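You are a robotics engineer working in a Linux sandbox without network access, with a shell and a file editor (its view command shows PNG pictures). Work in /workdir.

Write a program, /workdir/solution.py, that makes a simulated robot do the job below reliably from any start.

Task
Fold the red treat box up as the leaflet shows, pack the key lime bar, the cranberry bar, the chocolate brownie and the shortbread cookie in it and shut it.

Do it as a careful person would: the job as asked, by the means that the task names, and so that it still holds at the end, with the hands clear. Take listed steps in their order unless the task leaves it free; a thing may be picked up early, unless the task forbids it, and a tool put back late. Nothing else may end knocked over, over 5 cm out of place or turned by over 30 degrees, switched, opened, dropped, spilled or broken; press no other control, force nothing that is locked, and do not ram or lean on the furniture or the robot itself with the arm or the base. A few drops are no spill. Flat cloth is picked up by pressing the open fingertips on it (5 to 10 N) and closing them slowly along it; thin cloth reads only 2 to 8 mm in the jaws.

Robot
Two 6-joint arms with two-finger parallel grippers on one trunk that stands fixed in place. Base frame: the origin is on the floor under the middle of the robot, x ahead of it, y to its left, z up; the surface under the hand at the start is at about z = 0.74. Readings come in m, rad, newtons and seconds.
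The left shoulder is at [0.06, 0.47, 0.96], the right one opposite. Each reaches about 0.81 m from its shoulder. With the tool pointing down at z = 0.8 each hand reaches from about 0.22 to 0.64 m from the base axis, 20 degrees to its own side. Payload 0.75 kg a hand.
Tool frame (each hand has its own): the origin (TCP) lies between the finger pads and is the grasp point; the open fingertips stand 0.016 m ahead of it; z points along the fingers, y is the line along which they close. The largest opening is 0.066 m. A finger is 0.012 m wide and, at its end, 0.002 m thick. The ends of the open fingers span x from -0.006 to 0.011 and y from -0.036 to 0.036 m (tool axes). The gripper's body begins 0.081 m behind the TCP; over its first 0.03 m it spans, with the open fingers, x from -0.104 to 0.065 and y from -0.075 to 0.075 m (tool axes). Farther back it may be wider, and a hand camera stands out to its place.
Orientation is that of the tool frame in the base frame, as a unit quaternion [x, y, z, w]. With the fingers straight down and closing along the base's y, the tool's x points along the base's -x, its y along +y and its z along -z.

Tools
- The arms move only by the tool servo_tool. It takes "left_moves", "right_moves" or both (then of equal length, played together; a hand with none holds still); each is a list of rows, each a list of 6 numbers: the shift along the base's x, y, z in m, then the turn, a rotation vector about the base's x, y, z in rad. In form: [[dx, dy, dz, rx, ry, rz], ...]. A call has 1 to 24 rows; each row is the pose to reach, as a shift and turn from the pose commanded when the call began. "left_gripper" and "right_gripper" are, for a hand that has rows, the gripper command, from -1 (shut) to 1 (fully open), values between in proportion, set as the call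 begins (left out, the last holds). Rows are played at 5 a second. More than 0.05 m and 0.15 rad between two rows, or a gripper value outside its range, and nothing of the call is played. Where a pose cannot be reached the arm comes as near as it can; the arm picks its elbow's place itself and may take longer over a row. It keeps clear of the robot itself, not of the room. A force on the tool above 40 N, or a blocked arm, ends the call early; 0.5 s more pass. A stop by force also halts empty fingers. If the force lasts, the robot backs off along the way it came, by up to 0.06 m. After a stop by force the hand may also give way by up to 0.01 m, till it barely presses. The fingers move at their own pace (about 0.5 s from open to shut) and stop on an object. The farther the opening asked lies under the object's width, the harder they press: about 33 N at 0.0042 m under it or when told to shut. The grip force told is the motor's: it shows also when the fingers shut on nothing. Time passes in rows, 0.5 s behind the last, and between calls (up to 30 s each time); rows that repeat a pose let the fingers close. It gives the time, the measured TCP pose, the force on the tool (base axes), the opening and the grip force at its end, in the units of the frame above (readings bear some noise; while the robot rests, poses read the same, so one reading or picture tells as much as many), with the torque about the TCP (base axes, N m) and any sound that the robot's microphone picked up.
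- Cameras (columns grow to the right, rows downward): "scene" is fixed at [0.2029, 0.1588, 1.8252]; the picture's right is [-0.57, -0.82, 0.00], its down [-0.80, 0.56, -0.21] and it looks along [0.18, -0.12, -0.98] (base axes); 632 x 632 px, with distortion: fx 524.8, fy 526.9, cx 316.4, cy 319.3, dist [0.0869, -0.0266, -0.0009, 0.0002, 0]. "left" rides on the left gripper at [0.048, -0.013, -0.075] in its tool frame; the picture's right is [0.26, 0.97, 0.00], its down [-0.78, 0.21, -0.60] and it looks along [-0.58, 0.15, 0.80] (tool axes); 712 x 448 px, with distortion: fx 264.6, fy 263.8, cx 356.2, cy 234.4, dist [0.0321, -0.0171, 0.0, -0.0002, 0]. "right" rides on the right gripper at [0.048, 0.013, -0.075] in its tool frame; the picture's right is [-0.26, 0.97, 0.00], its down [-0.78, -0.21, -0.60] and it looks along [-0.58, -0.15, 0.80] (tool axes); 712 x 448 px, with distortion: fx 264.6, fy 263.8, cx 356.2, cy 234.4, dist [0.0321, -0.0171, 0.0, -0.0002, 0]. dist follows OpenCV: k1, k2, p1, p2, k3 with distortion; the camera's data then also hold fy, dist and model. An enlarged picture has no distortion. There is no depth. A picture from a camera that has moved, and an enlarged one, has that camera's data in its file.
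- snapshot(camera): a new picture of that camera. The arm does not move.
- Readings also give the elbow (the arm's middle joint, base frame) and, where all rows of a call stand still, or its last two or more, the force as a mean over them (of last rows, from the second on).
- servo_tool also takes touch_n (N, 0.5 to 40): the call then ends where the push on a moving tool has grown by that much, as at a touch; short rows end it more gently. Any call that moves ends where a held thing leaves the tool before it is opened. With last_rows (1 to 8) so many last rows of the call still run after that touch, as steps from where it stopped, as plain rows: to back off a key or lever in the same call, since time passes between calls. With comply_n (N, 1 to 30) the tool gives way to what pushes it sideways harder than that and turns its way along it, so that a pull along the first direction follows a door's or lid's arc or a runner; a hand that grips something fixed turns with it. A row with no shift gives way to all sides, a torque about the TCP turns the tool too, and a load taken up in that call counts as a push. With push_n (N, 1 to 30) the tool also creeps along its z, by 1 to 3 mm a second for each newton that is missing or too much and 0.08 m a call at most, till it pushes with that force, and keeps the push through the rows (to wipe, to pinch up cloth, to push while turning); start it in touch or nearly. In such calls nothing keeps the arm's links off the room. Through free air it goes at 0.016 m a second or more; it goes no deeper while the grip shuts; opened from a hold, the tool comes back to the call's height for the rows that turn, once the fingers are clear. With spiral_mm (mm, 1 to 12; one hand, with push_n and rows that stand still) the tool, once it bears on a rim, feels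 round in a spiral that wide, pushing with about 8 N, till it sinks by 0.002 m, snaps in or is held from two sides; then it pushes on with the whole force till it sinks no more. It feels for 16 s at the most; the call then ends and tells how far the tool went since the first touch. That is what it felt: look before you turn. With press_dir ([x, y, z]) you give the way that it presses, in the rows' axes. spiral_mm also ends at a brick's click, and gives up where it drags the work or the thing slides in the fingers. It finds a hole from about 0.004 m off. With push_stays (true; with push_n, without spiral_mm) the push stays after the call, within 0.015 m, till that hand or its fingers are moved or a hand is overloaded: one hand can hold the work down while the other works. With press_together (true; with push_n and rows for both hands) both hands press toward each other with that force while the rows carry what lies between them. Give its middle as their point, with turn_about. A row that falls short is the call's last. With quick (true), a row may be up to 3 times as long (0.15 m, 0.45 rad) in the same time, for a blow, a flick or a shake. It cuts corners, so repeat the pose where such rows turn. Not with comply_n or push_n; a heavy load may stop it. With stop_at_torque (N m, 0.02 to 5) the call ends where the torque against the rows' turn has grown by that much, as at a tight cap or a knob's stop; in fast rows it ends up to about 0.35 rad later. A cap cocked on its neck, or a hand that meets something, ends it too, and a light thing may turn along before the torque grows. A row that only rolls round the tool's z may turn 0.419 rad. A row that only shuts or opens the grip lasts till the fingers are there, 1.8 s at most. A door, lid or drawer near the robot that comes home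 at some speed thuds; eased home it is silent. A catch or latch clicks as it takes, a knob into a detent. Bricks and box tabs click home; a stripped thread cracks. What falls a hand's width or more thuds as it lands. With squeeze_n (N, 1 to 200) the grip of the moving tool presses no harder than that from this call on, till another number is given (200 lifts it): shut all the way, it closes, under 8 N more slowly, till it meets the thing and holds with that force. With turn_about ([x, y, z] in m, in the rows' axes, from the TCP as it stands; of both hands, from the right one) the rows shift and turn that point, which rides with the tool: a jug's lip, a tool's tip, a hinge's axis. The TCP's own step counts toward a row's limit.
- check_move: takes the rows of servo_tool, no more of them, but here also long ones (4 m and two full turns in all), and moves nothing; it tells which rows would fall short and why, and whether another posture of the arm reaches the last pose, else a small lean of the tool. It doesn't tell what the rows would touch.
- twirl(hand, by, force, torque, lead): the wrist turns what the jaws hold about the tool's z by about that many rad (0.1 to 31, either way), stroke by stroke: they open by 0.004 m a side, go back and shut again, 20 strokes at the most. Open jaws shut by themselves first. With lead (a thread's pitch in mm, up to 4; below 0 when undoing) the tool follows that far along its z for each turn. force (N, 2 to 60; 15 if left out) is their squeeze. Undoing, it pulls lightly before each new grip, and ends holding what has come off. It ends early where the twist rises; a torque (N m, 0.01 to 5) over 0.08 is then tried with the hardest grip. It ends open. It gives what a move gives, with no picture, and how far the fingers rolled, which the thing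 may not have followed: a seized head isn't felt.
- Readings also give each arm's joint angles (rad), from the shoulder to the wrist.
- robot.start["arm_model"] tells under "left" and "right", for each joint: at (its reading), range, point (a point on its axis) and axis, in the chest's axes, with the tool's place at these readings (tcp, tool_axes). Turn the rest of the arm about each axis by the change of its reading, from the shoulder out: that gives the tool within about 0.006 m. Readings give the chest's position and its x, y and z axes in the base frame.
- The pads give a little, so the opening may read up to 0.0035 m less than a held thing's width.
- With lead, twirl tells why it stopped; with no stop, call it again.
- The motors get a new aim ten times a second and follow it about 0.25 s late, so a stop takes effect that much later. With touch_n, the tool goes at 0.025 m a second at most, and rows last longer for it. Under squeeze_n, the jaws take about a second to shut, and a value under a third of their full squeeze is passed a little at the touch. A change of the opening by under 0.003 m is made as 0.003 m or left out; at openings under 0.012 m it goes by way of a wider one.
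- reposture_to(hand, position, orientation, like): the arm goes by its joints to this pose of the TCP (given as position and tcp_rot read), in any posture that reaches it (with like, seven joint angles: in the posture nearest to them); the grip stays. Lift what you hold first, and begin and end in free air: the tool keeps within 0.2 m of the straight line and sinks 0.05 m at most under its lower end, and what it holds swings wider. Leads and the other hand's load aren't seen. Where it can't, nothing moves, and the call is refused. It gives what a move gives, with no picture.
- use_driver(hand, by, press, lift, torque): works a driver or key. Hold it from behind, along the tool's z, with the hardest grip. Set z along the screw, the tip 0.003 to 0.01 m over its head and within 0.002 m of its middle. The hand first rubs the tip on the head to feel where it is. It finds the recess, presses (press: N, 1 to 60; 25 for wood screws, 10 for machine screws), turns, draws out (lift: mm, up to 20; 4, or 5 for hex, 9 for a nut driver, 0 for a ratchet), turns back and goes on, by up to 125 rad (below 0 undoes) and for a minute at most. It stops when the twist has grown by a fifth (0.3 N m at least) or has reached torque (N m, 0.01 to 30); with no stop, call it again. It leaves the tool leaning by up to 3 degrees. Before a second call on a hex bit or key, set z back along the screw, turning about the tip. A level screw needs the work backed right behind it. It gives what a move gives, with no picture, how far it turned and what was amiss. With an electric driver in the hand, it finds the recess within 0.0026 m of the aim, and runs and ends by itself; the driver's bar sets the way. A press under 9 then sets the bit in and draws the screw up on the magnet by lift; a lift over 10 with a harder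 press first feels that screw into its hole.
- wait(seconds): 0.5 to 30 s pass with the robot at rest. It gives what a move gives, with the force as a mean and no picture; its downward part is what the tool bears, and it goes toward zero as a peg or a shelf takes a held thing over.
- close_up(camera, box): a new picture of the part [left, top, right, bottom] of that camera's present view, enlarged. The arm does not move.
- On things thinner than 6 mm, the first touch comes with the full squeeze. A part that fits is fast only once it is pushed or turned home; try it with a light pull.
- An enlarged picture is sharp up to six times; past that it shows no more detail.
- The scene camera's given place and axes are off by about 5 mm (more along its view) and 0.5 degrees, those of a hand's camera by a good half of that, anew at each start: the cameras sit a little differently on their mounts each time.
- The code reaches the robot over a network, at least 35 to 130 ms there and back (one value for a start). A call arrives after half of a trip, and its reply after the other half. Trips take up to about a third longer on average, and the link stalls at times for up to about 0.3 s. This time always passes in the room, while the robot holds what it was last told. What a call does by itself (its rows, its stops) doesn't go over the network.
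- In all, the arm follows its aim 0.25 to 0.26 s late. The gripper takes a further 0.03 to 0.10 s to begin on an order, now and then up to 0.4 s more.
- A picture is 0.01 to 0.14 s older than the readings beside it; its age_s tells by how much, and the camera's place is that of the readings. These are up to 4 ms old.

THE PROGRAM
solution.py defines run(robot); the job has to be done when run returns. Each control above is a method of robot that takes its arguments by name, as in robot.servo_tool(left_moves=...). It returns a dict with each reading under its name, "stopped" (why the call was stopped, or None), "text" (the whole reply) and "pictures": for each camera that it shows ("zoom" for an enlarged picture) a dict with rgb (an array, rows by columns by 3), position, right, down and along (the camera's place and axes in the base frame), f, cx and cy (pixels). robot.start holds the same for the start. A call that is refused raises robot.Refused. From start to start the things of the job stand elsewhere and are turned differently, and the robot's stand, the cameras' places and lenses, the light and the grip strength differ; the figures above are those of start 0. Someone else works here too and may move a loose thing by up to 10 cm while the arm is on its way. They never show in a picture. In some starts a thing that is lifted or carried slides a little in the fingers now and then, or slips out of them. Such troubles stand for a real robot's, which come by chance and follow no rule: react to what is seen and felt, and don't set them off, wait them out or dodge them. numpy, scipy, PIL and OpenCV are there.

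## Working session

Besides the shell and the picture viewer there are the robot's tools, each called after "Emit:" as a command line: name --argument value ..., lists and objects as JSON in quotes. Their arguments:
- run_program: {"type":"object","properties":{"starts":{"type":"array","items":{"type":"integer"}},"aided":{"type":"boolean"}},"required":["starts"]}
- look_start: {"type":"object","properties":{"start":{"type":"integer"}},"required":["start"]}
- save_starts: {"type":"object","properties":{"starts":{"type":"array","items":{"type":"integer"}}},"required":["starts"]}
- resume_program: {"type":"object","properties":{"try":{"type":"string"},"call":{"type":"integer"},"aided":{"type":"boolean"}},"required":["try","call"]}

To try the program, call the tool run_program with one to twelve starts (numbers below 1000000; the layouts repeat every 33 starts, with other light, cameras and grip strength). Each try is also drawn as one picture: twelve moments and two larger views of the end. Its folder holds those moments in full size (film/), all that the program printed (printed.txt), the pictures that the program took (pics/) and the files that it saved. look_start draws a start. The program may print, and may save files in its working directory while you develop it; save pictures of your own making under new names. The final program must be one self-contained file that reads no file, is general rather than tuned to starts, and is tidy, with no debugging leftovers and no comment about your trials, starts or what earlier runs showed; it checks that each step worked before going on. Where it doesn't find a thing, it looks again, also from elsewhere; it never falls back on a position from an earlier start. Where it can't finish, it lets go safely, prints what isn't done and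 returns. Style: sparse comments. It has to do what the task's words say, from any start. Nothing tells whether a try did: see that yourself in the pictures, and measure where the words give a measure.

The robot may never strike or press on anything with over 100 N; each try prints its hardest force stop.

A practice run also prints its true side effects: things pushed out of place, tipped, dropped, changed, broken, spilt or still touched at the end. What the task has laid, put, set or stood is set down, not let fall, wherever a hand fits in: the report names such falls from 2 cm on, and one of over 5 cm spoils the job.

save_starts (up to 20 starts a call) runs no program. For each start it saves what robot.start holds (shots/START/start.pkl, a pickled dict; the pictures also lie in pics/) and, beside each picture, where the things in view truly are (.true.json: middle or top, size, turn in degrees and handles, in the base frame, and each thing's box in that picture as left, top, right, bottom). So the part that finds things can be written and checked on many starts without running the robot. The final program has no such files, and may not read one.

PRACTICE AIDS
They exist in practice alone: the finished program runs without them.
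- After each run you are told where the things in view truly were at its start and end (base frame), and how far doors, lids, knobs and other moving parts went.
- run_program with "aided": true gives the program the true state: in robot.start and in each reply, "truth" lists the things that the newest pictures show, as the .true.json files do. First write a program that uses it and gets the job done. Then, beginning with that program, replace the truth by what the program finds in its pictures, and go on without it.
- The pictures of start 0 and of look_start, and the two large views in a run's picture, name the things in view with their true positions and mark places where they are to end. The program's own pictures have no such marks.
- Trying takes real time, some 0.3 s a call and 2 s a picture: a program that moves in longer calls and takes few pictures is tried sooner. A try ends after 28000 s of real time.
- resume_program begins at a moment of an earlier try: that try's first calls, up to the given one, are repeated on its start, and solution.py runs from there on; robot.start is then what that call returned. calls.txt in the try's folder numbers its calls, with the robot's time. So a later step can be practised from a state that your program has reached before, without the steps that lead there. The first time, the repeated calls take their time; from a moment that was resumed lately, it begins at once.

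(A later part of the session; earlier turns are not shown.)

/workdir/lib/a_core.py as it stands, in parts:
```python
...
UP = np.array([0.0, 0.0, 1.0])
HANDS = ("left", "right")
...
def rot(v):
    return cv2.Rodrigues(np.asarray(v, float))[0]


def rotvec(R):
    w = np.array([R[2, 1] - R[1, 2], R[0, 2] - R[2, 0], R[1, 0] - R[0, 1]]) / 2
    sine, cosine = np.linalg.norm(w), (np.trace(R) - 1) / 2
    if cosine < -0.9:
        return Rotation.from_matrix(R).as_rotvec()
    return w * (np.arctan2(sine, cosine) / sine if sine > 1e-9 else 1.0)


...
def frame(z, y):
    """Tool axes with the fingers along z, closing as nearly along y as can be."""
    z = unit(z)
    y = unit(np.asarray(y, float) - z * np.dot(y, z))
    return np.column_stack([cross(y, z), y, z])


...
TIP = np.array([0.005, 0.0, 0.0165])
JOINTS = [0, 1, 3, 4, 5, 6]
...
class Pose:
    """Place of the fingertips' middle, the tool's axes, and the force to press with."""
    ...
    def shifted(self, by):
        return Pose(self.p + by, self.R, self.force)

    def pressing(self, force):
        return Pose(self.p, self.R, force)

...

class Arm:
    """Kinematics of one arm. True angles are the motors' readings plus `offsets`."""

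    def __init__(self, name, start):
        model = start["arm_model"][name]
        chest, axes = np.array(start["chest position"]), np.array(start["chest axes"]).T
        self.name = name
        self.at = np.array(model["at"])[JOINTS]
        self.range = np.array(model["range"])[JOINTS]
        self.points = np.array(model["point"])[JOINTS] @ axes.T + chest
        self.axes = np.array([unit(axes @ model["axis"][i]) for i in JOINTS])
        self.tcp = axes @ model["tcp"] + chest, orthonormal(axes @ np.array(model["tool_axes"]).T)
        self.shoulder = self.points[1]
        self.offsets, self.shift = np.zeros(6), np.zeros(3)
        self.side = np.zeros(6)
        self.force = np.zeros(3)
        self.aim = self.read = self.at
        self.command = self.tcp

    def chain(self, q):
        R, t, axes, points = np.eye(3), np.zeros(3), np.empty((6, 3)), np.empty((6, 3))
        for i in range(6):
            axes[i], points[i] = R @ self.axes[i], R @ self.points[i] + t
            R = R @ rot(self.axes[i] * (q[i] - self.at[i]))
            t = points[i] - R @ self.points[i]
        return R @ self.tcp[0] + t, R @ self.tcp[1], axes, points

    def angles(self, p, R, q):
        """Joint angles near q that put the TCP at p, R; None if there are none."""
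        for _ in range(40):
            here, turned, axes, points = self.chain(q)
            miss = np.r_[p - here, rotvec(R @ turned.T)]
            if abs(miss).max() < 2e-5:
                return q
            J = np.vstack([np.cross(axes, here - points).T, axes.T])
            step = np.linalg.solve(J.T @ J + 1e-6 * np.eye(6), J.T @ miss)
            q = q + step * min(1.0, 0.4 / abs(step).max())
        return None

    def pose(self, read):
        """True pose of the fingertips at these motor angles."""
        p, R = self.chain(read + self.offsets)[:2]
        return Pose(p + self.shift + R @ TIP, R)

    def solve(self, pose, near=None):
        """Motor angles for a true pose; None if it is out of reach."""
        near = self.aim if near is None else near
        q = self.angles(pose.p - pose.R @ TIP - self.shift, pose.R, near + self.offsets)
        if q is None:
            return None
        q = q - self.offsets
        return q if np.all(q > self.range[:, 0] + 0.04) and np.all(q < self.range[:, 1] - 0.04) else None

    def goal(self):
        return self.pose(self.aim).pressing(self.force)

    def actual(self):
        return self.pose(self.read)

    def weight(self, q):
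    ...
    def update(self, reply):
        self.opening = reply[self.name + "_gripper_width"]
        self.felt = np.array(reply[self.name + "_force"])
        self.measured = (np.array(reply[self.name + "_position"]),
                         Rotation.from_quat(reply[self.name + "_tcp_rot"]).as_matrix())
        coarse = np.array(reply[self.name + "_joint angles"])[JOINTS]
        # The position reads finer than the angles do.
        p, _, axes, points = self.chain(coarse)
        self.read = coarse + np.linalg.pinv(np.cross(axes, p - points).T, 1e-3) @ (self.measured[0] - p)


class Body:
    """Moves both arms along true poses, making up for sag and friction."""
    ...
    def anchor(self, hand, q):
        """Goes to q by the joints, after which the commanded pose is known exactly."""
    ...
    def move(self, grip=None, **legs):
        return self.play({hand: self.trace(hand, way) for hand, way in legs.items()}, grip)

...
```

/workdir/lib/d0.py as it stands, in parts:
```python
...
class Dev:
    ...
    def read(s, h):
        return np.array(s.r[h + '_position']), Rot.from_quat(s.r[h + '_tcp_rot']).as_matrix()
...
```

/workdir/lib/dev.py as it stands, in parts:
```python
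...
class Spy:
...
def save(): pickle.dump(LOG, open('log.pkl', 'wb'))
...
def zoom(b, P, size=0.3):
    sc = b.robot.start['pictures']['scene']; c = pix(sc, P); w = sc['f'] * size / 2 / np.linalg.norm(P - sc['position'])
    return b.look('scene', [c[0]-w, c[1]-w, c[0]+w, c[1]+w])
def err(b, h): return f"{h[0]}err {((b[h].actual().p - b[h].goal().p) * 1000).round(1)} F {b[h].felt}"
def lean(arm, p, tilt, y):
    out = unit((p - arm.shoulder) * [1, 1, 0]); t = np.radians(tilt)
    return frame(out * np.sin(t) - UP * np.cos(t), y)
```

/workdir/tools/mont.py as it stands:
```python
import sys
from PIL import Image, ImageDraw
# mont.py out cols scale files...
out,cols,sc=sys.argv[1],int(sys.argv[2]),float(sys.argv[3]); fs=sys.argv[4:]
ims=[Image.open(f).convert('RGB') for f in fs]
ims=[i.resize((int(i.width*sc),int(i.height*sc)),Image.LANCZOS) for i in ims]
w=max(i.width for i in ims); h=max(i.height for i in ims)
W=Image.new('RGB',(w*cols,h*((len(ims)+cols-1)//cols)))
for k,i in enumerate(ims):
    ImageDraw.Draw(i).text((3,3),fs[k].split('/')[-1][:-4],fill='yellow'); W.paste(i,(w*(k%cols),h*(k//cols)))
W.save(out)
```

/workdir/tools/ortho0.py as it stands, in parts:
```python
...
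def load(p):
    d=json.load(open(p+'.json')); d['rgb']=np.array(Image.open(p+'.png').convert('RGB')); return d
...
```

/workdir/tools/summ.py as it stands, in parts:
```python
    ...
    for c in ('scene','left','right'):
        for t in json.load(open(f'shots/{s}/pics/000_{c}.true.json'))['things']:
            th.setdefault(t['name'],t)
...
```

```bash
cd /workdir; P=runs/006_start13/pics; ls $P | grep png | tr '\n' ' '; python tools/mont.py view/a.png 3 0.75 $(ls $P/*zoom.png | head -2) $(ls $P/*_left.png | tail -1)
```

```text
000_left.png 000_right.png 000_scene.png 006_zoom.png 008_left.png 010_zoom.png 013_zoom.png 015_zoom.png 017_zoom.png 020_zoom.png 022_zoom.png 025_zoom.png 028_zoom.png 030_zoom.png 034_zoom.png 036_zoom.png 040_zoom.png 
```

View /workdir/view/a.png

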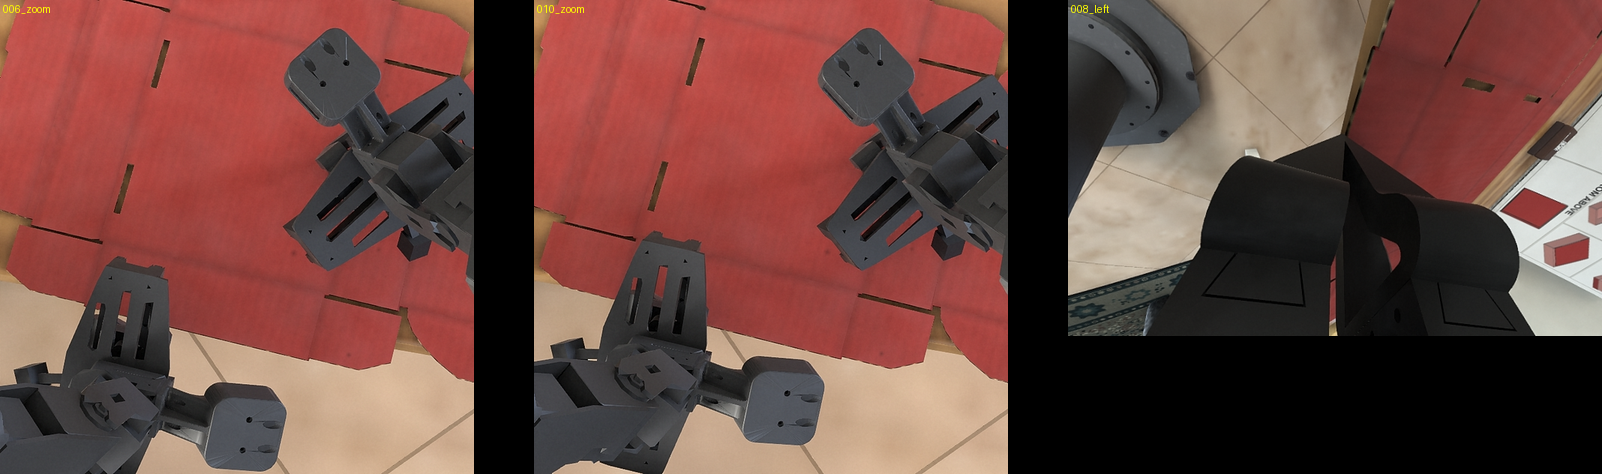

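```bash
cd /workdir; cat > exp/e3.py <<'EOF'
def run(robot):
    spy = Spy(robot); b = Body(spy)
    b['right'].offsets = np.radians([-0.25,0.37,-0.26,0.74,0.2,-3.77]); b['right'].shift = -np.array([0.1,1.1,-0.4])/1000
    b['left'].offsets = np.radians([0.52,-0.48,0.33,-1.83,-3.11,2.19]); b['left'].shift = -np.array([9.3,3.0,4.9])/1000
    Rb = rot(UP*np.radians(176.2)); pb = np.array([0.435,0.116,0.74]); B = lambda x,y,z: pb + Rb@[x/1000,y/1000,z/1000]
    try:
        p = B(-10,60,3); hold = Pose(p, lean(b['right'], p, 35, [-0.8,0.6,0]))
        b.anchor('right', b['right'].solve(hold.shifted(UP*0.08)))
        t = np.radians(30); Rl = frame(-Rb[:,0]*np.sin(t) - UP*np.cos(t), -Rb[:,0])
        b.anchor('left', b['left'].solve(Pose(B(140,-40,80), Rl)))
        b.move(right=[hold.shifted(UP*0.01),(hold,0.004), hold.pressing(-UP*6)], grip=dict(left=0,right=0))
        hold = hold.shifted([0.025,-0.04,0])
        b.move(right=[(hold.pressing(-UP*6),0.008), hold.pressing(-UP*12)]); zoom(b, B(40,0,0), 0.33); print(err(b,'right'), angles(spy))
        T = {t['name']: t for t in spy.truth}; pb = np.array(T['red treat box']['centre'])*[1,1,0]+UP*0.74; Rb = rot(UP*np.radians(T['red treat box']['yaw']))
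        b.move(left=[Pose(B(140,-40,10), Rl), (Pose(B(140,-40,0), Rl),0.004), Pose(B(140,-40,0), Rl, -UP*2)]); print(err(b,'left'))
        b.move(left=[(Pose(B(128,-40,0), Rl, -UP*2),0.003)]); print(err(b,'left'), angles(spy))
        def arc(a, r): a=np.radians(a); return Pose(B(86.5+r*np.cos(a), -40, 1.5+r*np.sin(a)), Rl)
        for a in (2,5,8,12,20,45):
            b.move(left=[(arc(a,40),0.003)]); print(a, err(b,'left'), angles(spy))
        last=45
        if 'RiSi=4' in angles(spy) or 'RiSi=5' in angles(spy):
          for top in (80,110,140,165):
            b.move(left=[(arc(a,38),0.008) for a in range(last,top+1,5)]); zoom(b, B(60,0,0), 0.33); print(top, err(b,'left'), angles(spy))
            b.move(left=[(arc(a,38),0.008) for a in range(top,29,-10)]); print('  back', angles(spy)); last=30
          spy.wait(seconds=10); zoom(b, B(60,0,0), 0.33); print('  10 s', angles(spy))
    finally: save()
EOF
cat lib/a_core.py lib/dev.py exp/e3.py > solution.py
```

```text
(no output)
```

Emit:
run_program --starts '[13]' --aided true

```text
start 13: the program ran to its end; ended at 18 s after 13 calls; force stops 0; side effects: treat box is still touched; picture: runs/007_start13/film.png
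truly, at the start (base frame, m): red treat box middle [0.435, 0.116, 0.741], turned 176.0 degrees; key lime bar middle [0.416, 0.394, 0.749], turned 129.0 degrees; red treat box inside top [0.435, 0.114, 0.743], turned 176.0 degrees; cranberry bar middle [0.659, 0.356, 0.749], turned 47.0 degrees; chocolate brownie middle [0.645, 0.135, 0.749], turned -11.0 degrees; shortbread cookie middle [0.401, -0.267, 0.749], turned -61.0 degrees; red treat box inner wall middle [0.446, 0.276, 0.741], turned to 0.0 degrees (shut 90.0, open 0.0); red treat box wall top middle [0.444, 0.249, 0.741], turned to -0.0 degrees (shut 90.0, open 0.0); red treat box right back ear middle [0.318, 0.018, 0.741], turned to 0.0 degrees (shut 90.0, open 0.0); red treat box right lid wing middle [0.321, -0.086, 0.741], turned to 0.0 degrees (shut 90.0, open 0.0); red treat box front wall middle [0.442, 0.222, 0.741], turned to -0.0 degrees (shut 90.0, open 0.0); red treat box right front ear middle [0.332, 0.231, 0.741], turned to -0.0 degrees (shut 90.0, open 0.0); red treat box lid middle [0.422, -0.09, 0.741], turned to 0.0 degrees (shut 90.0, open 0.0); red treat box back wall middle [0.428, 0.011, 0.741], turned to -0.0 degrees (shut 90.0, open 0.0); red treat box left front ear middle [0.553, 0.216, 0.741], turned to -0.0 degrees (shut 90.0, open 0.0); red treat box right side middle [0.325, 0.123, 0.741], turned to -0.0 degrees (shut 90.0, open 0.0)
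truly, at the end (base frame, m): red treat box middle [0.451, 0.089, 0.741], turned 175.0 degrees; key lime bar middle [0.416, 0.394, 0.749], turned 129.0 degrees; red treat box inside top [0.451, 0.087, 0.743], turned 175.0 degrees; cranberry bar middle [0.659, 0.356, 0.749], turned 47.0 degrees; chocolate brownie middle [0.645, 0.135, 0.749], turned -11.0 degrees; shortbread cookie middle [0.401, -0.267, 0.749], turned -61.0 degrees; red treat box back wall middle [0.442, -0.017, 0.741], turned to 0.0 degrees (shut 90.0, open 0.0); red treat box right side middle [0.341, 0.098, 0.742], turned to 0.8 degrees (shut 90.0, open 0.0); red treat box right front ear middle [0.35, 0.205, 0.742], turned to 0.0 degrees (shut 90.0, open 0.0); red treat box left back ear middle [0.552, -0.026, 0.742], turned to 0.1 degrees (shut 90.0, open 0.0); red treat box left side middle [0.562, 0.079, 0.742], turned to 0.1 degrees (shut 90.0, open 0.0); red treat box right back ear middle [0.332, -0.007, 0.742], turned to 0.1 degrees (shut 90.0, open 0.0); red treat box lid middle [0.434, -0.117, 0.741], turned to -0.0 degrees (shut 90.0, open 0.0); red treat box front wall middle [0.46, 0.194, 0.742], turned to 0.0 degrees (shut 90.0, open 0.0); red treat box left lid wing middle [0.533, -0.129, 0.742], turned to 0.0 degrees (shut 90.0, open 0.0); red treat box wall top middle [0.463, 0.221, 0.742], turned to 0.0 degrees (shut 90.0, open 0.0)
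truly, parts that move: red treat box inner wall turns from 90 (shut) to 0 (open) degrees: 0 at the start, 0 to 0 on the way, 0 at the end; red treat box wall top turns from 90 (shut) to 0 (open) degrees: -0 at the start, -0 to -0 on the way, 0 at the end; red treat box right back ear turns from 90 (shut) to 0 (open) degrees: 0 at the start, 0 to 0.1 on the way, 0.1 at the end; red treat box right lid wing turns from 90 (shut) to 0 (open) degrees: 0 at the start, 0 to 0 on the way, 0 at the end; red treat box front wall turns from 90 (shut) to 0 (open) degrees: -0 at the start, -0 to 0.1 on the way, 0 at the end; red treat box right front ear turns from 90 (shut) to 0 (open) degrees: -0 at the start, -0 to -0 on the way, 0 at the end; red treat box lid turns from 90 (shut) to 0 (open) degrees: 0 at the start, 0 to 0 on the way, -0 at the end; red treat box back wall turns from 90 (shut) to 0 (open) degrees: -0 at the start, -0 to -0 on the way, 0 at the end
rerr [-11.4   7.5  -0. ] F [4.3 9.6 5. ]  box [0.447, 0.092, 0.741] 176.0 tilt 0
lerr [ 0.5 -0.1 -1.8] F [-2.   3.8  4. ]
lerr [-3.3 -0.5 -2.6] F [-5.2  4.9  4.1]  box [0.45, 0.09, 0.741] 175.0 tilt 0
2 lerr [ 1.3 -0.4  1.2] F [-0.9  1.4 -5.4]  box [0.451, 0.089, 0.741] 175.0 tilt 0
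5 lerr [ 2.4 -0.2  1.7] F [ 0.8  0.  -5.7]  box [0.451, 0.089, 0.741] 175.0 tilt 0
8 lerr [2.3 0.1 1.6] F [-0.1 -1.4 -6.3]  box [0.451, 0.089, 0.741] 175.0 tilt 0
12 lerr [1.7 0.9 0.5] F [-1.   0.  -6.1]  box [0.451, 0.089, 0.741] 175.0 tilt 0
20 lerr [ 1.3 -0.5  0.2] F [-0.5 -0.5 -6.6]  box [0.451, 0.089, 0.741] 175.0 tilt 0
45 lerr [ 0.7 -0.3  0.5] F [-0.5  0.6 -5.9]  box [0.451, 0.089, 0.741] 175.0 tilt 0
```

```bash
cd /workdir; cat > exp/e3.py <<'EOF'
def run(robot):
    spy = Spy(robot); b = Body(spy)
    b['right'].offsets = np.radians([-0.25,0.37,-0.26,0.74,0.2,-3.77]); b['right'].shift = -np.array([0.1,1.1,-0.4])/1000
    b['left'].offsets = np.radians([0.52,-0.48,0.33,-1.83,-3.11,2.19]); b['left'].shift = -np.array([9.3,3.0,4.9])/1000
    Rb = rot(UP*np.radians(176.2)); pb = np.array([0.435,0.116,0.74]); B = lambda x,y,z: pb + Rb@[x/1000,y/1000,z/1000]
    loc = lambda: (Rb.T@(b['left'].actual().p-pb)*1000).round(1)
    def ang(n='red treat box right side'): return [t['now'] for t in spy.truth if t['name']==n][0]
    try:
        p = B(-10,60,3); hold = Pose(p, lean(b['right'], p, 35, [-0.8,0.6,0]))
        b.anchor('right', b['right'].solve(hold.shifted(UP*0.08)))
        tl = lambda t: frame(-Rb[:,0]*np.sin(np.radians(t)) - UP*np.cos(np.radians(t)), -Rb[:,0])
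        Rl = tl(30)
        b.anchor('left', b['left'].solve(Pose(B(140,-40,80), Rl)))
        b.move(right=[hold.shifted(UP*0.01),(hold,0.004), hold.pressing(-UP*6)], grip=dict(left=0,right=0))
        hold = hold.shifted([0.045,-0.07,0])
        b.move(right=[(hold.pressing(-UP*6),0.008)]); hold = b['right'].actual()
        b.move(right=[(hold.shifted(UP*0.01),0.004)]); b.move(right=[(hold,0.004), hold.pressing(-UP*22)]); zoom(b, B(40,0,0), 0.33); print(err(b,'right'), angles(spy))
        def upd():
            T = {t['name']: t for t in spy.truth}; return np.array(T['red treat box']['centre'])*[1,1,0]+UP*0.74, rot(UP*np.radians(T['red treat box']['yaw']))
        def arc(a, r): a=np.radians(a); return Pose(B(86.5+r*np.cos(a), -40, 1.5+z0+r*np.sin(a)), Rl)
        for tilt, N in ((30,4),(30,8),(45,4),(45,8),(45,12)):
            pb, Rb = upd(); Rl = tl(tilt); inw = -Rb[:,0]
            b.move(left=[Pose(B(142,-40,12), Rl), (Pose(B(142,-40,0), Rl),0.004), Pose(B(142,-40,0), Rl, -UP*8)]); z0 = loc()[2]; print('--', tilt, N, loc(), b['left'].felt, angles(spy))
            b.move(left=[Pose(B(142,-40,z0), Rl, -UP*2),(Pose(B(133,-40,z0), Rl, -UP*2+inw*2),0.003), Pose(B(133,-40,z0), Rl, -UP*2+inw*N)]); print(loc(), b['left'].felt, ang())
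            for dz in (0,1,2,4,7,11):
                b.move(left=[(Pose(B(133,-40,z0+dz), Rl, inw*N),0.001)]); print(dz, loc(), b['left'].felt, ang())
                if loc()[0] < 128 and ang() < 3: break
            if ang() > 8: break
            b.move(left=[Pose(B(135,-40,20), Rl)])
        last=25
        if ang() > 8:
          for top in (45,80,110,140,165):
            b.move(left=[(arc(a,38),0.008) for a in range(last,top+1,5)]); zoom(b, B(60,0,0), 0.33); print(top, err(b,'left'), angles(spy))
            b.move(left=[(arc(a,38),0.008) for a in range(top,9,-10)]); print('  back', angles(spy)); last=15
          spy.wait(seconds=10); zoom(b, B(60,0,0), 0.33); print('  10 s', angles(spy))
    finally: save()
EOF
cat lib/a_core.py lib/dev.py exp/e3.py > solution.py
```

```text
(no output)
```

Emit:
run_program --starts '[13]' --aided true

```text
start 13: the program ran to its end; ended at 54 s after 42 calls; force stops 0; side effects: treat box is still touched; picture: runs/008_start13/film.png
truly, at the start (base frame, m): red treat box middle [0.435, 0.116, 0.741], turned 176.0 degrees; key lime bar middle [0.416, 0.394, 0.749], turned 129.0 degrees; red treat box inside top [0.435, 0.114, 0.743], turned 176.0 degrees; cranberry bar middle [0.659, 0.356, 0.749], turned 47.0 degrees; chocolate brownie middle [0.645, 0.135, 0.749], turned -11.0 degrees; shortbread cookie middle [0.401, -0.267, 0.749], turned -61.0 degrees; red treat box inner wall middle [0.446, 0.276, 0.741], turned to 0.0 degrees (shut 90.0, open 0.0); red treat box wall top middle [0.444, 0.249, 0.741], turned to -0.0 degrees (shut 90.0, open 0.0); red treat box right back ear middle [0.318, 0.018, 0.741], turned to 0.0 degrees (shut 90.0, open 0.0); red treat box right lid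 wing middle [0.321, -0.086, 0.741], turned to 0.0 degrees (shut 90.0, open 0.0); red treat box front wall middle [0.442, 0.222, 0.741], turned to -0.0 degrees (shut 90.0, open 0.0); red treat box right front ear middle [0.332, 0.231, 0.741], turned to -0.0 degrees (shut 90.0, open 0.0); red treat box lid middle [0.422, -0.09, 0.741], turned to 0.0 degrees (shut 90.0, open 0.0); red treat box back wall middle [0.428, 0.011, 0.741], turned to -0.0 degrees (shut 90.0, open 0.0); red treat box left front ear middle [0.553, 0.216, 0.741], turned to -0.0 degrees (shut 90.0, open 0.0); red treat box right side middle [0.325, 0.123, 0.741], turned to -0.0 degrees (shut 90.0, open 0.0)
truly, at the end (base frame, m): red treat box middle [0.475, 0.072, 0.741], turned 172.0 degrees; key lime bar middle [0.416, 0.394, 0.749], turned 129.0 degrees; red treat box inside top [0.475, 0.07, 0.743], turned 172.0 degrees; cranberry bar middle [0.659, 0.356, 0.749], turned 47.0 degrees; chocolate brownie middle [0.645, 0.135, 0.749], turned -10.0 degrees; shortbread cookie middle [0.401, -0.272, 0.749], turned -66.0 degrees; red treat box back wall middle [0.459, -0.033, 0.741], turned to 0.2 degrees (shut 90.0, open 0.0); red treat box right side middle [0.365, 0.088, 0.742], turned to 0.1 degrees (shut 90.0, open 0.0); red treat box right front ear middle [0.381, 0.194, 0.742], turned to 0.0 degrees (shut 90.0, open 0.0); red treat box left back ear middle [0.569, -0.048, 0.742], turned to 0.8 degrees (shut 90.0, open 0.0); red treat box left side middle [0.584, 0.056, 0.742], turned to 0.1 degrees (shut 90.0, open 0.0); red treat box right back ear middle [0.35, -0.016, 0.742], turned to 0.6 degrees (shut 90.0, open 0.0); red treat box lid middle [0.445, -0.132, 0.742], turned to -0.2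 degrees (shut 90.0, open 0.0); red treat box left lid wing middle [0.544, -0.15, 0.742], turned to 0.0 degrees (shut 90.0, open 0.0); red treat box front wall middle [0.49, 0.176, 0.742], turned to 0.1 degrees (shut 90.0, open 0.0); red treat box right lid wing middle [0.345, -0.121, 0.742], turned to 0.0 degrees (shut 90.0, open 0.0)
truly, parts that move: red treat box inner wall turns from 90 (shut) to 0 (open) degrees: 0 at the start, 0 to 0 on the way, 0 at the end; red treat box wall top turns from 90 (shut) to 0 (open) degrees: -0 at the start, -0 to -0 on the way, -0 at the end; red treat box right back ear turns from 90 (shut) to 0 (open) degrees: 0 at the start, 0 to 0.6 on the way, 0.6 at the end; red treat box right lid wing turns from 90 (shut) to 0 (open) degrees: 0 at the start, 0 to 0 on the way, 0 at the end; red treat box front wall turns from 90 (shut) to 0 (open) degrees: -0 at the start, -0 to 0.1 on the way, 0.1 at the end; red treat box right front ear turns from 90 (shut) to 0 (open) degrees: -0 at the start, -0 to -0 on the way, 0 at the end; red treat box lid turns from 90 (shut) to 0 (open) degrees: 0 at the start, -0.3 to 0 on the way, -0.2 at the end; red treat box back wall turns from 90 (shut) to 0 (open) degrees: -0 at the start, -0 to 0.8 on the way, 0.2 at the end
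rerr [-0.6  2.4 -0.8] F [-3.1 -3.8 24.5]  box [0.465, 0.072, 0.741] 176.0 tilt 0
-- 30 4 [141.7 -41.3  -1.6] [-4.4  5.3 11.1]  box [0.465, 0.072, 0.741] 176.0 tilt 0
[133.7 -38.6  -1.7] [-7.2  5.6  5. ] 0.0
0 [133.5 -38.6  -1.7] [-6.5  4.4  4.4] 0.1
1 [133.4 -38.6  -1.7] [-4.9  0.1 -4.6] 0.1
2 [133.2 -38.5  -1.1] [-2.4 -1.7 -6.1] 1.0
4 [126.6 -42.7   4.7] [-0.7 -0.9 -6.4] 1.5
-- 30 8 [143.2 -41.5  -1.9] [-1.9  5.  12.3] RiSi=2 box [0.466, 0.073, 0.741] 175.0 tilt 0
[132.1 -39.1  -1.8] [-11.6   7.7   6.8] 0.9
0 [131.5 -39.1  -1.7] [-8.9  4.1  3.2] 0.9
1 [131.4 -39.2  -1.6] [-6.   0.9 -5.8] 1.1
2 [131.  -39.6  -0.5] [-4.3 -3.  -7.3] 2.4
4 [130.4 -39.4   1.3] [-3.4 -3.8 -8.7] 3.3
7 [122.3 -45.1   8.3] [ 0.3 -2.2 -5.1] 1.2
-- 45 4 [141.5 -40.6  -1.1] [0.  3.4 9.2] RiSi=1 box [0.47, 0.072, 0.741] 174.0 tilt 0
[133.8 -37.6  -1.1] [-7.4  3.5  5. ] 1.0
0 [133.5 -37.2  -1.1] [-7.2  3.2  4.3] 1.0
1 [133.8 -36.1  -0.1] [-2.2 -3.3 -6.5] 1.0
2 [132.4 -38.1   1.8] [-2.4 -2.8 -6.4] 0.7
4 [128.3 -42.1   4.8] [ 1.3 -5.4 -7.1] 0.5
7 [129.  -44.5   7. ] [ 1.3 -5.3 -7.3] 0.5
11 [129.6 -46.4  11.2] [ 0.4 -1.6 -6.1] 0.5
-- 45 8 [142.4 -40.   -1.4] [-3.7  8.  10.9]  box [0.47, 0.072, 0.741] 174.0 tilt 0
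[131.8 -38.4  -1.2] [-8.1  5.2  3.9] 0.4
0 [131.7 -36.9  -1.1] [-8.3  4.1  2.4] 0.4
1 [130.1 -36.3   1.3] [-3.5 -3.6 -5.1] 0.0
2 [122.2 -43.3   5.4] [ 1.4 -1.3 -5.3] 0.1
-- 45 12 [142.5 -39.2  -1.3] [-1.7  2.3  9.2]  box [0.472, 0.072, 0.741] 173.0 tilt 0
[131.4 -36.6  -0.7] [-9.8  5.9  3.7] 0.4
0 [131.1 -36.   -0.1] [-9.4  5.1  3.7] 0.4
1 [120.5 -44.3   4.9] [ 0.8 -2.3 -6.1] 0.0
```

```bash
cd /workdir; python - <<'EOF'
s=open('exp/e3.py').read()
a=s.index("        def arc(a, r)"); z=s.index("        last=25")
s=s[:a]+'''        def P(x, z, F=(0,0,0)): return Pose(B(x,-30,z) - Rl[:,1]*0.033, Rl, F)
        loc = lambda: (Rb.T@(b['left'].actual().p + b['left'].actual().R[:,1]*0.033 - pb)*1000).round(1)
        def arc(a, r, F=(0,0,0)): a=np.radians(a); return P(86.5+r*np.cos(a), 1.5+z0+r*np.sin(a), F)
        b.move(grip=dict(left=0.066))
        for tilt, N in ((15,3),(15,6),(30,3),(30,6),(8,6),(15,9)):
            pb, Rb = upd(); Rl = tl(tilt); inw = -Rb[:,0]
            b.move(left=[P(142,12), (P(142,0),0.004), P(142,0,-UP*8)]); z0 = loc()[2]; print('--', tilt, N, loc(), b['left'].felt, angles(spy))
            b.move(left=[P(142,z0,-UP*2),(P(133,z0,-UP*2+inw*2),0.003), P(133,z0,-UP*2+inw*N)]); print(loc(), b['left'].felt, ang())
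            for dz in (3,6,12):
                b.move(left=[(P(133-dz*dz/94,z0+dz,inw*N),0.0015)]); print(dz, loc(), b['left'].felt, ang())
                if loc()[0] < 128 and ang() < 3: break
            if ang() > 8: break
            b.move(left=[P(135,20)])
'''+s[z:]
s=s.replace("- UP*np.cos(np.radians(t)), -Rb[:,0])","- UP*np.cos(np.radians(t)), Rb[:,0])").replace("p = B(-10,60,3)","p = B(20,45,3)").replace("35, [-0.8","42, [-0.8").replace("[0.045,-0.07,0]","[0.04,-0.04,0]")
open('exp/e3.py','w').write(s)
EOF
cat lib/a_core.py lib/dev.py exp/e3.py > solution.py
```

```text
(no output)
```

Emit:
run_program --starts '[13]' --aided true

```text
start 13: the program crashed; ended at 3 s after 1 calls; force stops 0; side effects: none; picture: runs/009_start13/film.png
truly, at the start (base frame, m): red treat box middle [0.435, 0.116, 0.741], turned 176.0 degrees; key lime bar middle [0.416, 0.394, 0.749], turned 129.0 degrees; red treat box inside top [0.435, 0.114, 0.743], turned 176.0 degrees; cranberry bar middle [0.659, 0.356, 0.749], turned 47.0 degrees; chocolate brownie middle [0.645, 0.135, 0.749], turned -11.0 degrees; shortbread cookie middle [0.401, -0.267, 0.749], turned -61.0 degrees; red treat box inner wall middle [0.446, 0.276, 0.741], turned to 0.0 degrees (shut 90.0, open 0.0); red treat box wall top middle [0.444, 0.249, 0.741], turned to -0.0 degrees (shut 90.0, open 0.0); red treat box right back ear middle [0.318, 0.018, 0.741], turned to 0.0 degrees (shut 90.0, open 0.0); red treat box right lid wing middle [0.321, -0.086, 0.741], turned to 0.0 degrees (shut 90.0, open 0.0); red treat box front wall middle [0.442, 0.222, 0.741], turned to -0.0 degrees (shut 90.0, open 0.0); red treat box right front ear middle [0.332, 0.231, 0.741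], turned to -0.0 degrees (shut 90.0, open 0.0); red treat box lid middle [0.422, -0.09, 0.741], turned to 0.0 degrees (shut 90.0, open 0.0); red treat box back wall middle [0.428, 0.011, 0.741], turned to -0.0 degrees (shut 90.0, open 0.0); red treat box left front ear middle [0.553, 0.216, 0.741], turned to -0.0 degrees (shut 90.0, open 0.0); red treat box right side middle [0.325, 0.123, 0.741], turned to -0.0 degrees (shut 90.0, open 0.0)
truly, at the end (base frame, m): red treat box middle [0.435, 0.116, 0.741], turned 176.0 degrees; key lime bar middle [0.416, 0.394, 0.749], turned 129.0 degrees; red treat box inside top [0.435, 0.114, 0.743], turned 176.0 degrees; cranberry bar middle [0.659, 0.356, 0.749], turned 47.0 degrees; chocolate brownie middle [0.645, 0.135, 0.749], turned -11.0 degrees; shortbread cookie middle [0.401, -0.267, 0.749], turned -61.0 degrees; red treat box back wall middle [0.428, 0.011, 0.741], turned to -0.0 degrees (shut 90.0, open 0.0); red treat box right side middle [0.325, 0.123, 0.741], turned to -0.0 degrees (shut 90.0, open 0.0); red treat box right back ear middle [0.318, 0.018, 0.741], turned to 0.0 degrees (shut 90.0, open 0.0); red treat box left side middle [0.546, 0.109, 0.741], turned to 0.0 degrees (shut 90.0, open 0.0); red treat box left back ear middle [0.539, 0.004, 0.741], turned to 0.0 degrees (shut 90.0, open 0.0); red treat box lid middle [0.422, -0.09, 0.741], turned to 0.0 degrees (shut 90.0, open 0.0); red treat box front wall middle [0.442, 0.222, 0.741], turned to -0.0 degrees (shut 90.0, open 0.0); red treat box right lid wing middle [0.321, -0.086, 0.741], turned to 0.0 degrees (shut 90.0, open 0.0); red treat box right front ear middle [0.332, 0.231, 0.741], turned to -0.0 degrees (shut 90.0, open 0.0);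 red treat box wall top middle [0.444, 0.249, 0.741], turned to -0.0 degrees (shut 90.0, open 0.0)
truly, parts that move: red treat box inner wall turns from 90 (shut) to 0 (open) degrees: 0 at the start, 0 to 0 on the way, 0 at the end; red treat box wall top turns from 90 (shut) to 0 (open) degrees: -0 at the start, -0 to -0 on the way, -0 at the end; red treat box right back ear turns from 90 (shut) to 0 (open) degrees: 0 at the start, 0 to 0 on the way, 0 at the end; red treat box right lid wing turns from 90 (shut) to 0 (open) degrees: 0 at the start, 0 to 0 on the way, 0 at the end; red treat box front wall turns from 90 (shut) to 0 (open) degrees: -0 at the start, -0 to -0 on the way, -0 at the end; red treat box right front ear turns from 90 (shut) to 0 (open) degrees: -0 at the start, -0 to -0 on the way, -0 at the end; red treat box lid turns from 90 (shut) to 0 (open) degrees: 0 at the start, 0 to 0 on the way, 0 at the end; red treat box back wall turns from 90 (shut) to 0 (open) degrees: -0 at the start, -0 to -0 on the way, -0 at the end
Traceback (most recent call last):
  File "solution.py", line 292, in run
    b.anchor('left', b['left'].solve(Pose(B(140,-40,80), Rl)))
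    ~~~~~~~~^^^^^^^^^^^^^^^^^^^^^^^^^^^^^^^^^^^^^^^^^^^^^^^^^^
  File "solution.py", line 182, in anchor
    arm.side, arm.force = np.sign(q - arm.read) * (abs(q - arm.read) > 0.02), np.zeros(3)
                                  ~~^~~~~~~~~~
TypeError: unsupported operand type(s) for -: 'NoneType' and 'float'
```

```bash
cd /workdir; cat > /tmp/t.py <<'EOF'
import pickle
exec(open('lib/a_core.py').read()); np.set_printoptions(precision=4,suppress=True)
for s in (13,4):
  st=pickle.load(open(f'shots/{s}/start.pkl','rb'))
  for h in HANDS:
    a=Arm(h,st); p,R,ax,pt=a.chain(np.zeros(6)); print(h,p,R.round(3).tolist(),ax.round(3).tolist(),pt.round(4).tolist())
for s in range(20):
  st=pickle.load(open(f'shots/{s}/start.pkl','rb')); print(st['left_position'],st['right_position'],st['chest position'],st['arm_model']['left']['point'][1],st['pictures']['left'].get('dist'),st['pictures']['left']['cx'])
EOF
python /tmp/t.py
```

```text
left [0.1196 0.4701 1.7597] [[1.0, 0.001, -0.001], [-0.001, 1.0, -0.0], [0.001, 0.0, 1.0]] [[0.0, 0.0, -1.0], [0.0, 1.0, 0.0], [0.0, 1.0, -0.0], [-0.0, 0.0, -1.0], [0.0, 1.0, 0.0], [-0.0, 0.0, -1.0]] [[0.06, 0.47, 0.912], [0.06, 0.47, 0.96], [0.1196, 0.47, 1.26], [0.1196, 0.47, 1.46], [0.1196, 0.47, 1.56], [0.1196, 0.47, 1.6647]]
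right [ 0.1197 -0.47    1.7598] [[1.0, -0.001, -0.001], [0.001, 1.0, -0.0], [0.001, 0.0, 1.0]] [[0.0, 0.0, 1.0], [-0.0, 1.0, 0.0], [-0.0, 1.0, -0.0], [0.0, 0.0, 1.0], [-0.0, 1.0, 0.0], [0.0, -0.0, 1.0]] [[0.06, -0.47, 0.9119], [0.06, -0.47, 0.96], [0.1196, -0.47, 1.26], [0.1196, -0.4701, 1.46], [0.1196, -0.47, 1.56], [0.1197, -0.47, 1.6647]]
left [0.1193 0.4701 1.7596] [[1.0, 0.001, -0.001], [-0.001, 1.0, 0.0], [0.001, -0.0, 1.0]] [[0.0, 0.0, -1.0], [-0.0, 1.0, 0.0], [-0.0, 1.0, -0.0], [0.0, -0.0, -1.0], [-0.0, 1.0, -0.0], [0.0, -0.0, -1.0]] [[0.0598, 0.47, 0.9119], [0.0598, 0.47, 0.9599], [0.1194, 0.47, 1.2599], [0.1194, 0.47, 1.46], [0.1194, 0.4701, 1.5599], [0.1193, 0.47, 1.6646]]
right [ 0.1196 -0.4699  1.7596] [[1.0, -0.001, -0.001], [0.001, 1.0, 0.0], [0.001, -0.0, 1.0]] [[0.0, 0.0, 1.0], [-0.0, 1.0, 0.0], [-0.0, 1.0, 0.0], [-0.0, 0.0, 1.0], [-0.0, 1.0, -0.0], [-0.0, 0.0, 1.0]] [[0.0602, -0.47, 0.9118], [0.0602, -0.47, 0.9599], [0.1198, -0.47, 1.2599], [0.1198, -0.47, 1.4599], [0.1197, -0.4699, 1.5599], [0.1197, -0.4699, 1.6646]]
[0.4567, 0.3889, 1.0303] [0.3494, -0.0392, 0.9995] [0.0, 0.0001, 0.96] [0.06, 0.47, 0.0] [ 0.0321 -0.0171  0.     -0.0002  0.    ] 356.2
[0.3437, 0.2389, 1.0555] [0.3505, -0.0248, 0.9914] [-0.0003, -0.0001, 0.9599] [0.06, 0.47, 0.0] [ 0.0321 -0.0171  0.     -0.0002  0.    ] 356.2
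[0.4023, 0.438, 1.0379] [0.287, 0.0099, 1.0379] [0.0, -0.0, 0.96] [0.06, 0.47, 0.0] [ 0.0321 -0.0171  0.     -0.0002  0.    ] 356.2
[0.3683, 0.3946, 0.9804] [0.2873, -0.0108, 0.9954] [0.0001, -0.0001, 0.9599] [0.06, 0.47, 0.0] [ 0.0321 -0.0171  0.     -0.0002  0.    ] 356.2
[0.401, 0.2965, 0.9856] [0.2857, -0.0349, 1.0646] [0.0, 0.0, 0.9599] [0.06, 0.47, 0.0] [ 0.0321 -0.0171  0.     -0.0002  0.    ] 356.2
[0.3507, 0.3, 1.0467] [0.2806, -0.0648, 1.0407] [0.0001, -0.0, 0.96] [0.06, 0.47, 0.0] [ 0.0321 -0.0171  0.     -0.0002  0.    ] 356.2
[0.3939, 0.3154, 1.0365] [0.349, -0.0401, 0.9829] [-0.0001, 0.0001, 0.96] [0.06, 0.47, 0.0] [ 0.0321 -0.0171  0.     -0.0002  0.    ] 356.2
[0.3389, 0.3391, 1.0229] [0.2851, 0.0243, 0.961] [0.0002, -0.0001, 0.9601] [0.06, 0.47, 0.0] [ 0.0321 -0.0171  0.     -0.0002  0.    ] 356.2
[0.4138, 0.3891, 0.9655] [0.346, -0.0597, 0.9699] [0.0, 0.0, 0.96] [0.06, 0.47, 0.0] [ 0.0321 -0.0171  0.     -0.0002  0.    ] 356.2
[0.413, 0.3744, 0.9963] [0.349, -0.0383, 0.9665] [0.0001, 0.0, 0.9599] [0.06, 0.47, 0.0] [ 0.0321 -0.0171  0.     -0.0002  0.    ] 356.2
[0.479, 0.3273, 0.9655] [0.2868, -0.0125, 0.9425] [0.0, 0.0002, 0.9599] [0.06, 0.47, 0.0] [ 0.0321 -0.0171  0.     -0.0002  0.    ] 356.2
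[0.466, 0.3201, 0.9766] [0.3504, -0.0177, 0.9695] [-0.0001, 0.0001, 0.9599] [0.06, 0.47, 0.0] [ 0.0321 -0.0171  0.     -0.0002  0.    ] 356.2
[0.368, 0.2821, 0.9661] [0.2853, -0.0383, 1.0682] [0.0, 0.0, 0.9601] [0.06, 0.47, 0.0] [ 0.0321 -0.0171  0.     -0.0002  0.    ] 356.2
[0.4432, 0.3995, 1.031] [0.2859, -0.0329, 1.0666] [0.0, 0.0, 0.96] [0.06, 0.47, 0.0] [ 0.0321 -0.0171  0.     -0.0002  0.    ] 356.2
[0.3886, 0.3027, 0.9859] [0.3505, -0.0027, 0.9732] [-0.0001, -0.0001, 0.9601] [0.06, 0.47, 0.0] [ 0.0321 -0.0171  0.     -0.0002  0.    ] 356.2
[0.4315, 0.3306, 1.0601] [0.3487, -0.0458, 1.0273] [-0.0001, 0.0001, 0.96] [0.06, 0.47, 0.0] [ 0.0321 -0.0171  0.     -0.0002  0.    ] 356.2
[0.4163, 0.3419, 0.9842] [0.2862, 0.0017, 0.9417] [-0.0, 0.0001, 0.9599] [0.06, 0.47, 0.0] [ 0.0321 -0.0171  0.     -0.0002  0.    ] 356.2
[0.3256, 0.3369, 1.0196] [0.2831, -0.053, 1.0528] [0.0001, -0.0, 0.9601] [0.06, 0.47, 0.0] [ 0.0321 -0.0171  0.     -0.0002  0.    ] 356.2
[0.4049, 0.3948, 1.0506] [0.2873, -0.0155, 1.0439] [0.0001, -0.0, 0.96] [0.06, 0.47, 0.0] [ 0.0321 -0.0171  0.     -0.0002  0.    ] 356.2
[0.3262, 0.2627, 1.0637] [0.2868, -0.0182, 1.0102] [-0.0, -0.0001, 0.9599] [0.06, 0.47, 0.0] [ 0.0321 -0.0171  0.     -0.0002  0.    ] 356.2
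```

```bash
cd /workdir; python - <<'EOF'
s=open('lib/a_core.py').read()
a=s.index("class Arm:"); z=s.index("    def goal(self):")
s=s[:a]+'''class Arm:
    """Kinematics of one arm. True angles are the motors' readings plus `offsets`."""

    UPPER, CRANK, FORE, TOOL = 0.30586, 0.19611, 0.3, 0.1997

    def __init__(self, name, start):
        model = start["arm_model"][name]
        self.name = name
        self.range = np.array(model["range"])[JOINTS]
        self.shoulder = np.array(model["point"][1]) + np.round(start["chest position"], 3)
        self.sense = np.sign(model["axis"][0][2])
        self.offsets, self.shift = np.zeros(6), np.zeros(3)
        self.side, self.force = np.zeros(6), np.zeros(3)
        self.update(start)
        self.aim, self.command = self.read, self.measured

    def chain(self, q):
        """TCP place and axes, and each joint's axis and a point on it."""
        waist = rot(UP * self.sense * q[0])
        fore = waist @ rot([0, q[1] + q[2], 0])
        rolled = fore @ rot(UP * self.sense * q[3])
        R = rolled @ rot([0, q[4], 0]) @ rot(UP * self.sense * q[5])
        elbow = self.shoulder + waist @ [np.sin(q[1] + self.CRANK), 0, np.cos(q[1] + self.CRANK)] * self.UPPER
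        wrist = elbow + fore[:, 2] * self.FORE
        axes = np.array([UP * self.sense, waist[:, 1], waist[:, 1], fore[:, 2] * self.sense, rolled[:, 1],
                         R[:, 2] * self.sense])
        return wrist + R[:, 2] * self.TOOL, R, axes, np.array([self.shoulder] * 2 + [elbow] + [wrist] * 3)

    def pose(self, read):
        """True pose of the fingertips at these motor angles."""
        p, R = self.chain(read + self.offsets)[:2]
        return Pose(p + self.shift + R @ TIP, R)

    def solve(self, pose, near=None):
        """Motor angles for a true pose, with the wrist bent down or as in `near`; None if out of reach."""
        wrist = pose.p - pose.R @ (TIP + UP * self.TOOL) - self.shift - self.shoulder
        cosine = (wrist @ wrist - self.UPPER ** 2 - self.FORE ** 2) / (2 * self.UPPER * self.FORE)
        if abs(cosine) > 0.995:
            return None
        bend, heading = np.arccos(cosine), np.arctan2(wrist[1], wrist[0])
        upper = np.arctan2(np.hypot(*wrist[:2]), wrist[2]) - np.arctan2(
            self.FORE * np.sin(bend), self.UPPER + self.FORE * cosine)
        M = rot([0, -upper - bend, 0]) @ rot(-UP * heading) @ pose.R
        options = [np.array([heading * self.sense, upper - self.CRANK, bend + self.CRANK,
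                             np.arctan2(s * M[1, 2], s * M[0, 2]) * self.sense, s * np.arccos(min(M[2, 2], 1.0)),
                             np.arctan2(s * M[2, 1], -s * M[2, 0]) * self.sense]) - self.offsets for s in (1, -1)]
        q = options[0] if near is None else min(options, key=lambda option: abs(option - near).max())
        if near is not None and abs(q - near).max() > 0.9:
            return None
        return q if np.all(q > self.range[:, 0] + 0.05) and np.all(q < self.range[:, 1] - 0.05) else None

'''+s[z:]
s=s.replace('''        # The position reads finer than the angles do.
''','''        # The position reads finer than the angles do.
''')
open('lib/a_core.py','w').write(s)
EOF
cat > tools/dry.py <<'EOF'
# kinematic dry run of solution.py on a saved start: catches bugs and reach errors
import sys,pickle,json,os,numpy as np
src=open('solution.py').read(); G={}; exec(compile(src,'solution.py','exec'),G)
from scipy.spatial.transform import Rotation as Rot
s=int(sys.argv[1]); st=pickle.load(open(f'shots/{s}/start.pkl','rb'))
th={}
for c in ('scene','left','right'):
    for t in json.load(open(f'shots/{s}/pics/000_{c}.true.json'))['things']: th.setdefault(t['name'],t)
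st['truth']=list(th.values())
class Fake:
    Refused=RuntimeError
    def __init__(s):
        s.start=st; s.r={k:v for k,v in st.items()}; s.r['pictures']={}; s.arms={h:G['Arm'](h,st) for h in ('left','right')}; s.cmd={h:a.measured for h,a in s.arms.items()}; s.q={h:a.read for h,a in s.arms.items()}
    def put(s,h,p,R,near):
        a=s.arms[h]; q=a.solve(G['Pose'](p+R@G['TIP'],R),near)
        if q is None: print('DRY: unreachable command',h,p); return
        s.cmd[h]=(p,R); s.q[h]=q; s.r[h+'_position']=list(p); s.r[h+'_tcp_rot']=list(Rot.from_matrix(R).as_quat()); s.r[h+'_joint angles']=list(np.insert(q,2,0))
    def reposture_to(s,hand,position,orientation,like=None):
        s.put(hand,np.array(position),Rot.from_quat(orientation).as_matrix(),np.delete(like,2)); s.r['clock']+=2; return dict(s.r)
    def servo_tool(s,**k):
        for h in s.arms:
            if h+'_moves' in k:
                p,R=s.cmd[h]; last=np.zeros(6)
                for row in np.array(k[h+'_moves']):
                    if np.linalg.norm(row[:3]-last[:3])>0.05 or np.linalg.norm(G['rotvec'](G['rot'](row[3:])@G['rot'](last[3:]).T))>0.15: print('DRY: row too long',h,row-last)
                    last=row; s.put(h,p+row[:3],G['rot'](row[3:])@R,s.q[h])
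                n=len(k[h+'_moves'])
            if h+'_gripper' in k: s.r[h+'_gripper_width']=(k[h+'_gripper']+1)*0.033
        s.r['clock']+=n*0.2+0.6; return dict(s.r)
    def wait(s,seconds): return dict(s.r)
    def snapshot(s,camera): return dict(pictures={camera:st['pictures'][camera]},truth=st['truth'])
    def close_up(s,camera,box): return dict(pictures={'zoom':st['pictures'][camera]},truth=st['truth'])
os.chdir('/tmp'); f=Fake(); G['run'](f); print('DRY done',round(f.r['clock']))
EOF
python - <<'EOF'
import pickle
exec(open('/workdir/lib/a_core.py').read()); np.set_printoptions(precision=4,suppress=True)
L=pickle.load(open('/workdir/runs/004_start13/log.pkl','rb')); st=L[0][1]
for h in HANDS:
    a=Arm(h,st); E=[]
    for k,e in L:
        if k=='move':
            a.update(e['r']); p,R=a.chain(np.array(e['r'][h+'_joint angles'])[JOINTS])[:2]; q=a.solve(a.actual(),a.read)
            E.append(np.r_[p-a.measured[0],rotvec(R@a.measured[1].T),0 if q is None else abs(q-a.read).max()])
    print(np.mean(E,0)*1000,np.std(E,0)*1000)
EOF
cat lib/a_core.py lib/dev.py exp/e3.py > solution.py; python tools/dry.py 13 2>&1 | tail -5
```

```text
[-0.0783 -0.0343  0.1037  0.4885  0.7158 -1.2431  0.    ] [0.2428 0.2037 0.2412 0.9058 1.0676 1.1336 0.    ]
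[-0.0649 -0.0741 -0.0182 -0.4794 -0.0729  0.1896  0.    ] [0.2447 0.2812 0.3556 1.1438 1.1958 1.1678 0.    ]
    ~~~~~~~~^^^^^^^^^^^^^^^^^^^^^^^^^^^^^^^^^^^^^^^^^^^^^^^^^^
  File "solution.py", line 180, in anchor
    arm.side, arm.force = np.sign(q - arm.read) * (abs(q - arm.read) > 0.02), np.zeros(3)
                                  ~~^~~~~~~~~~
TypeError: unsupported operand type(s) for -: 'NoneType' and 'float'
```

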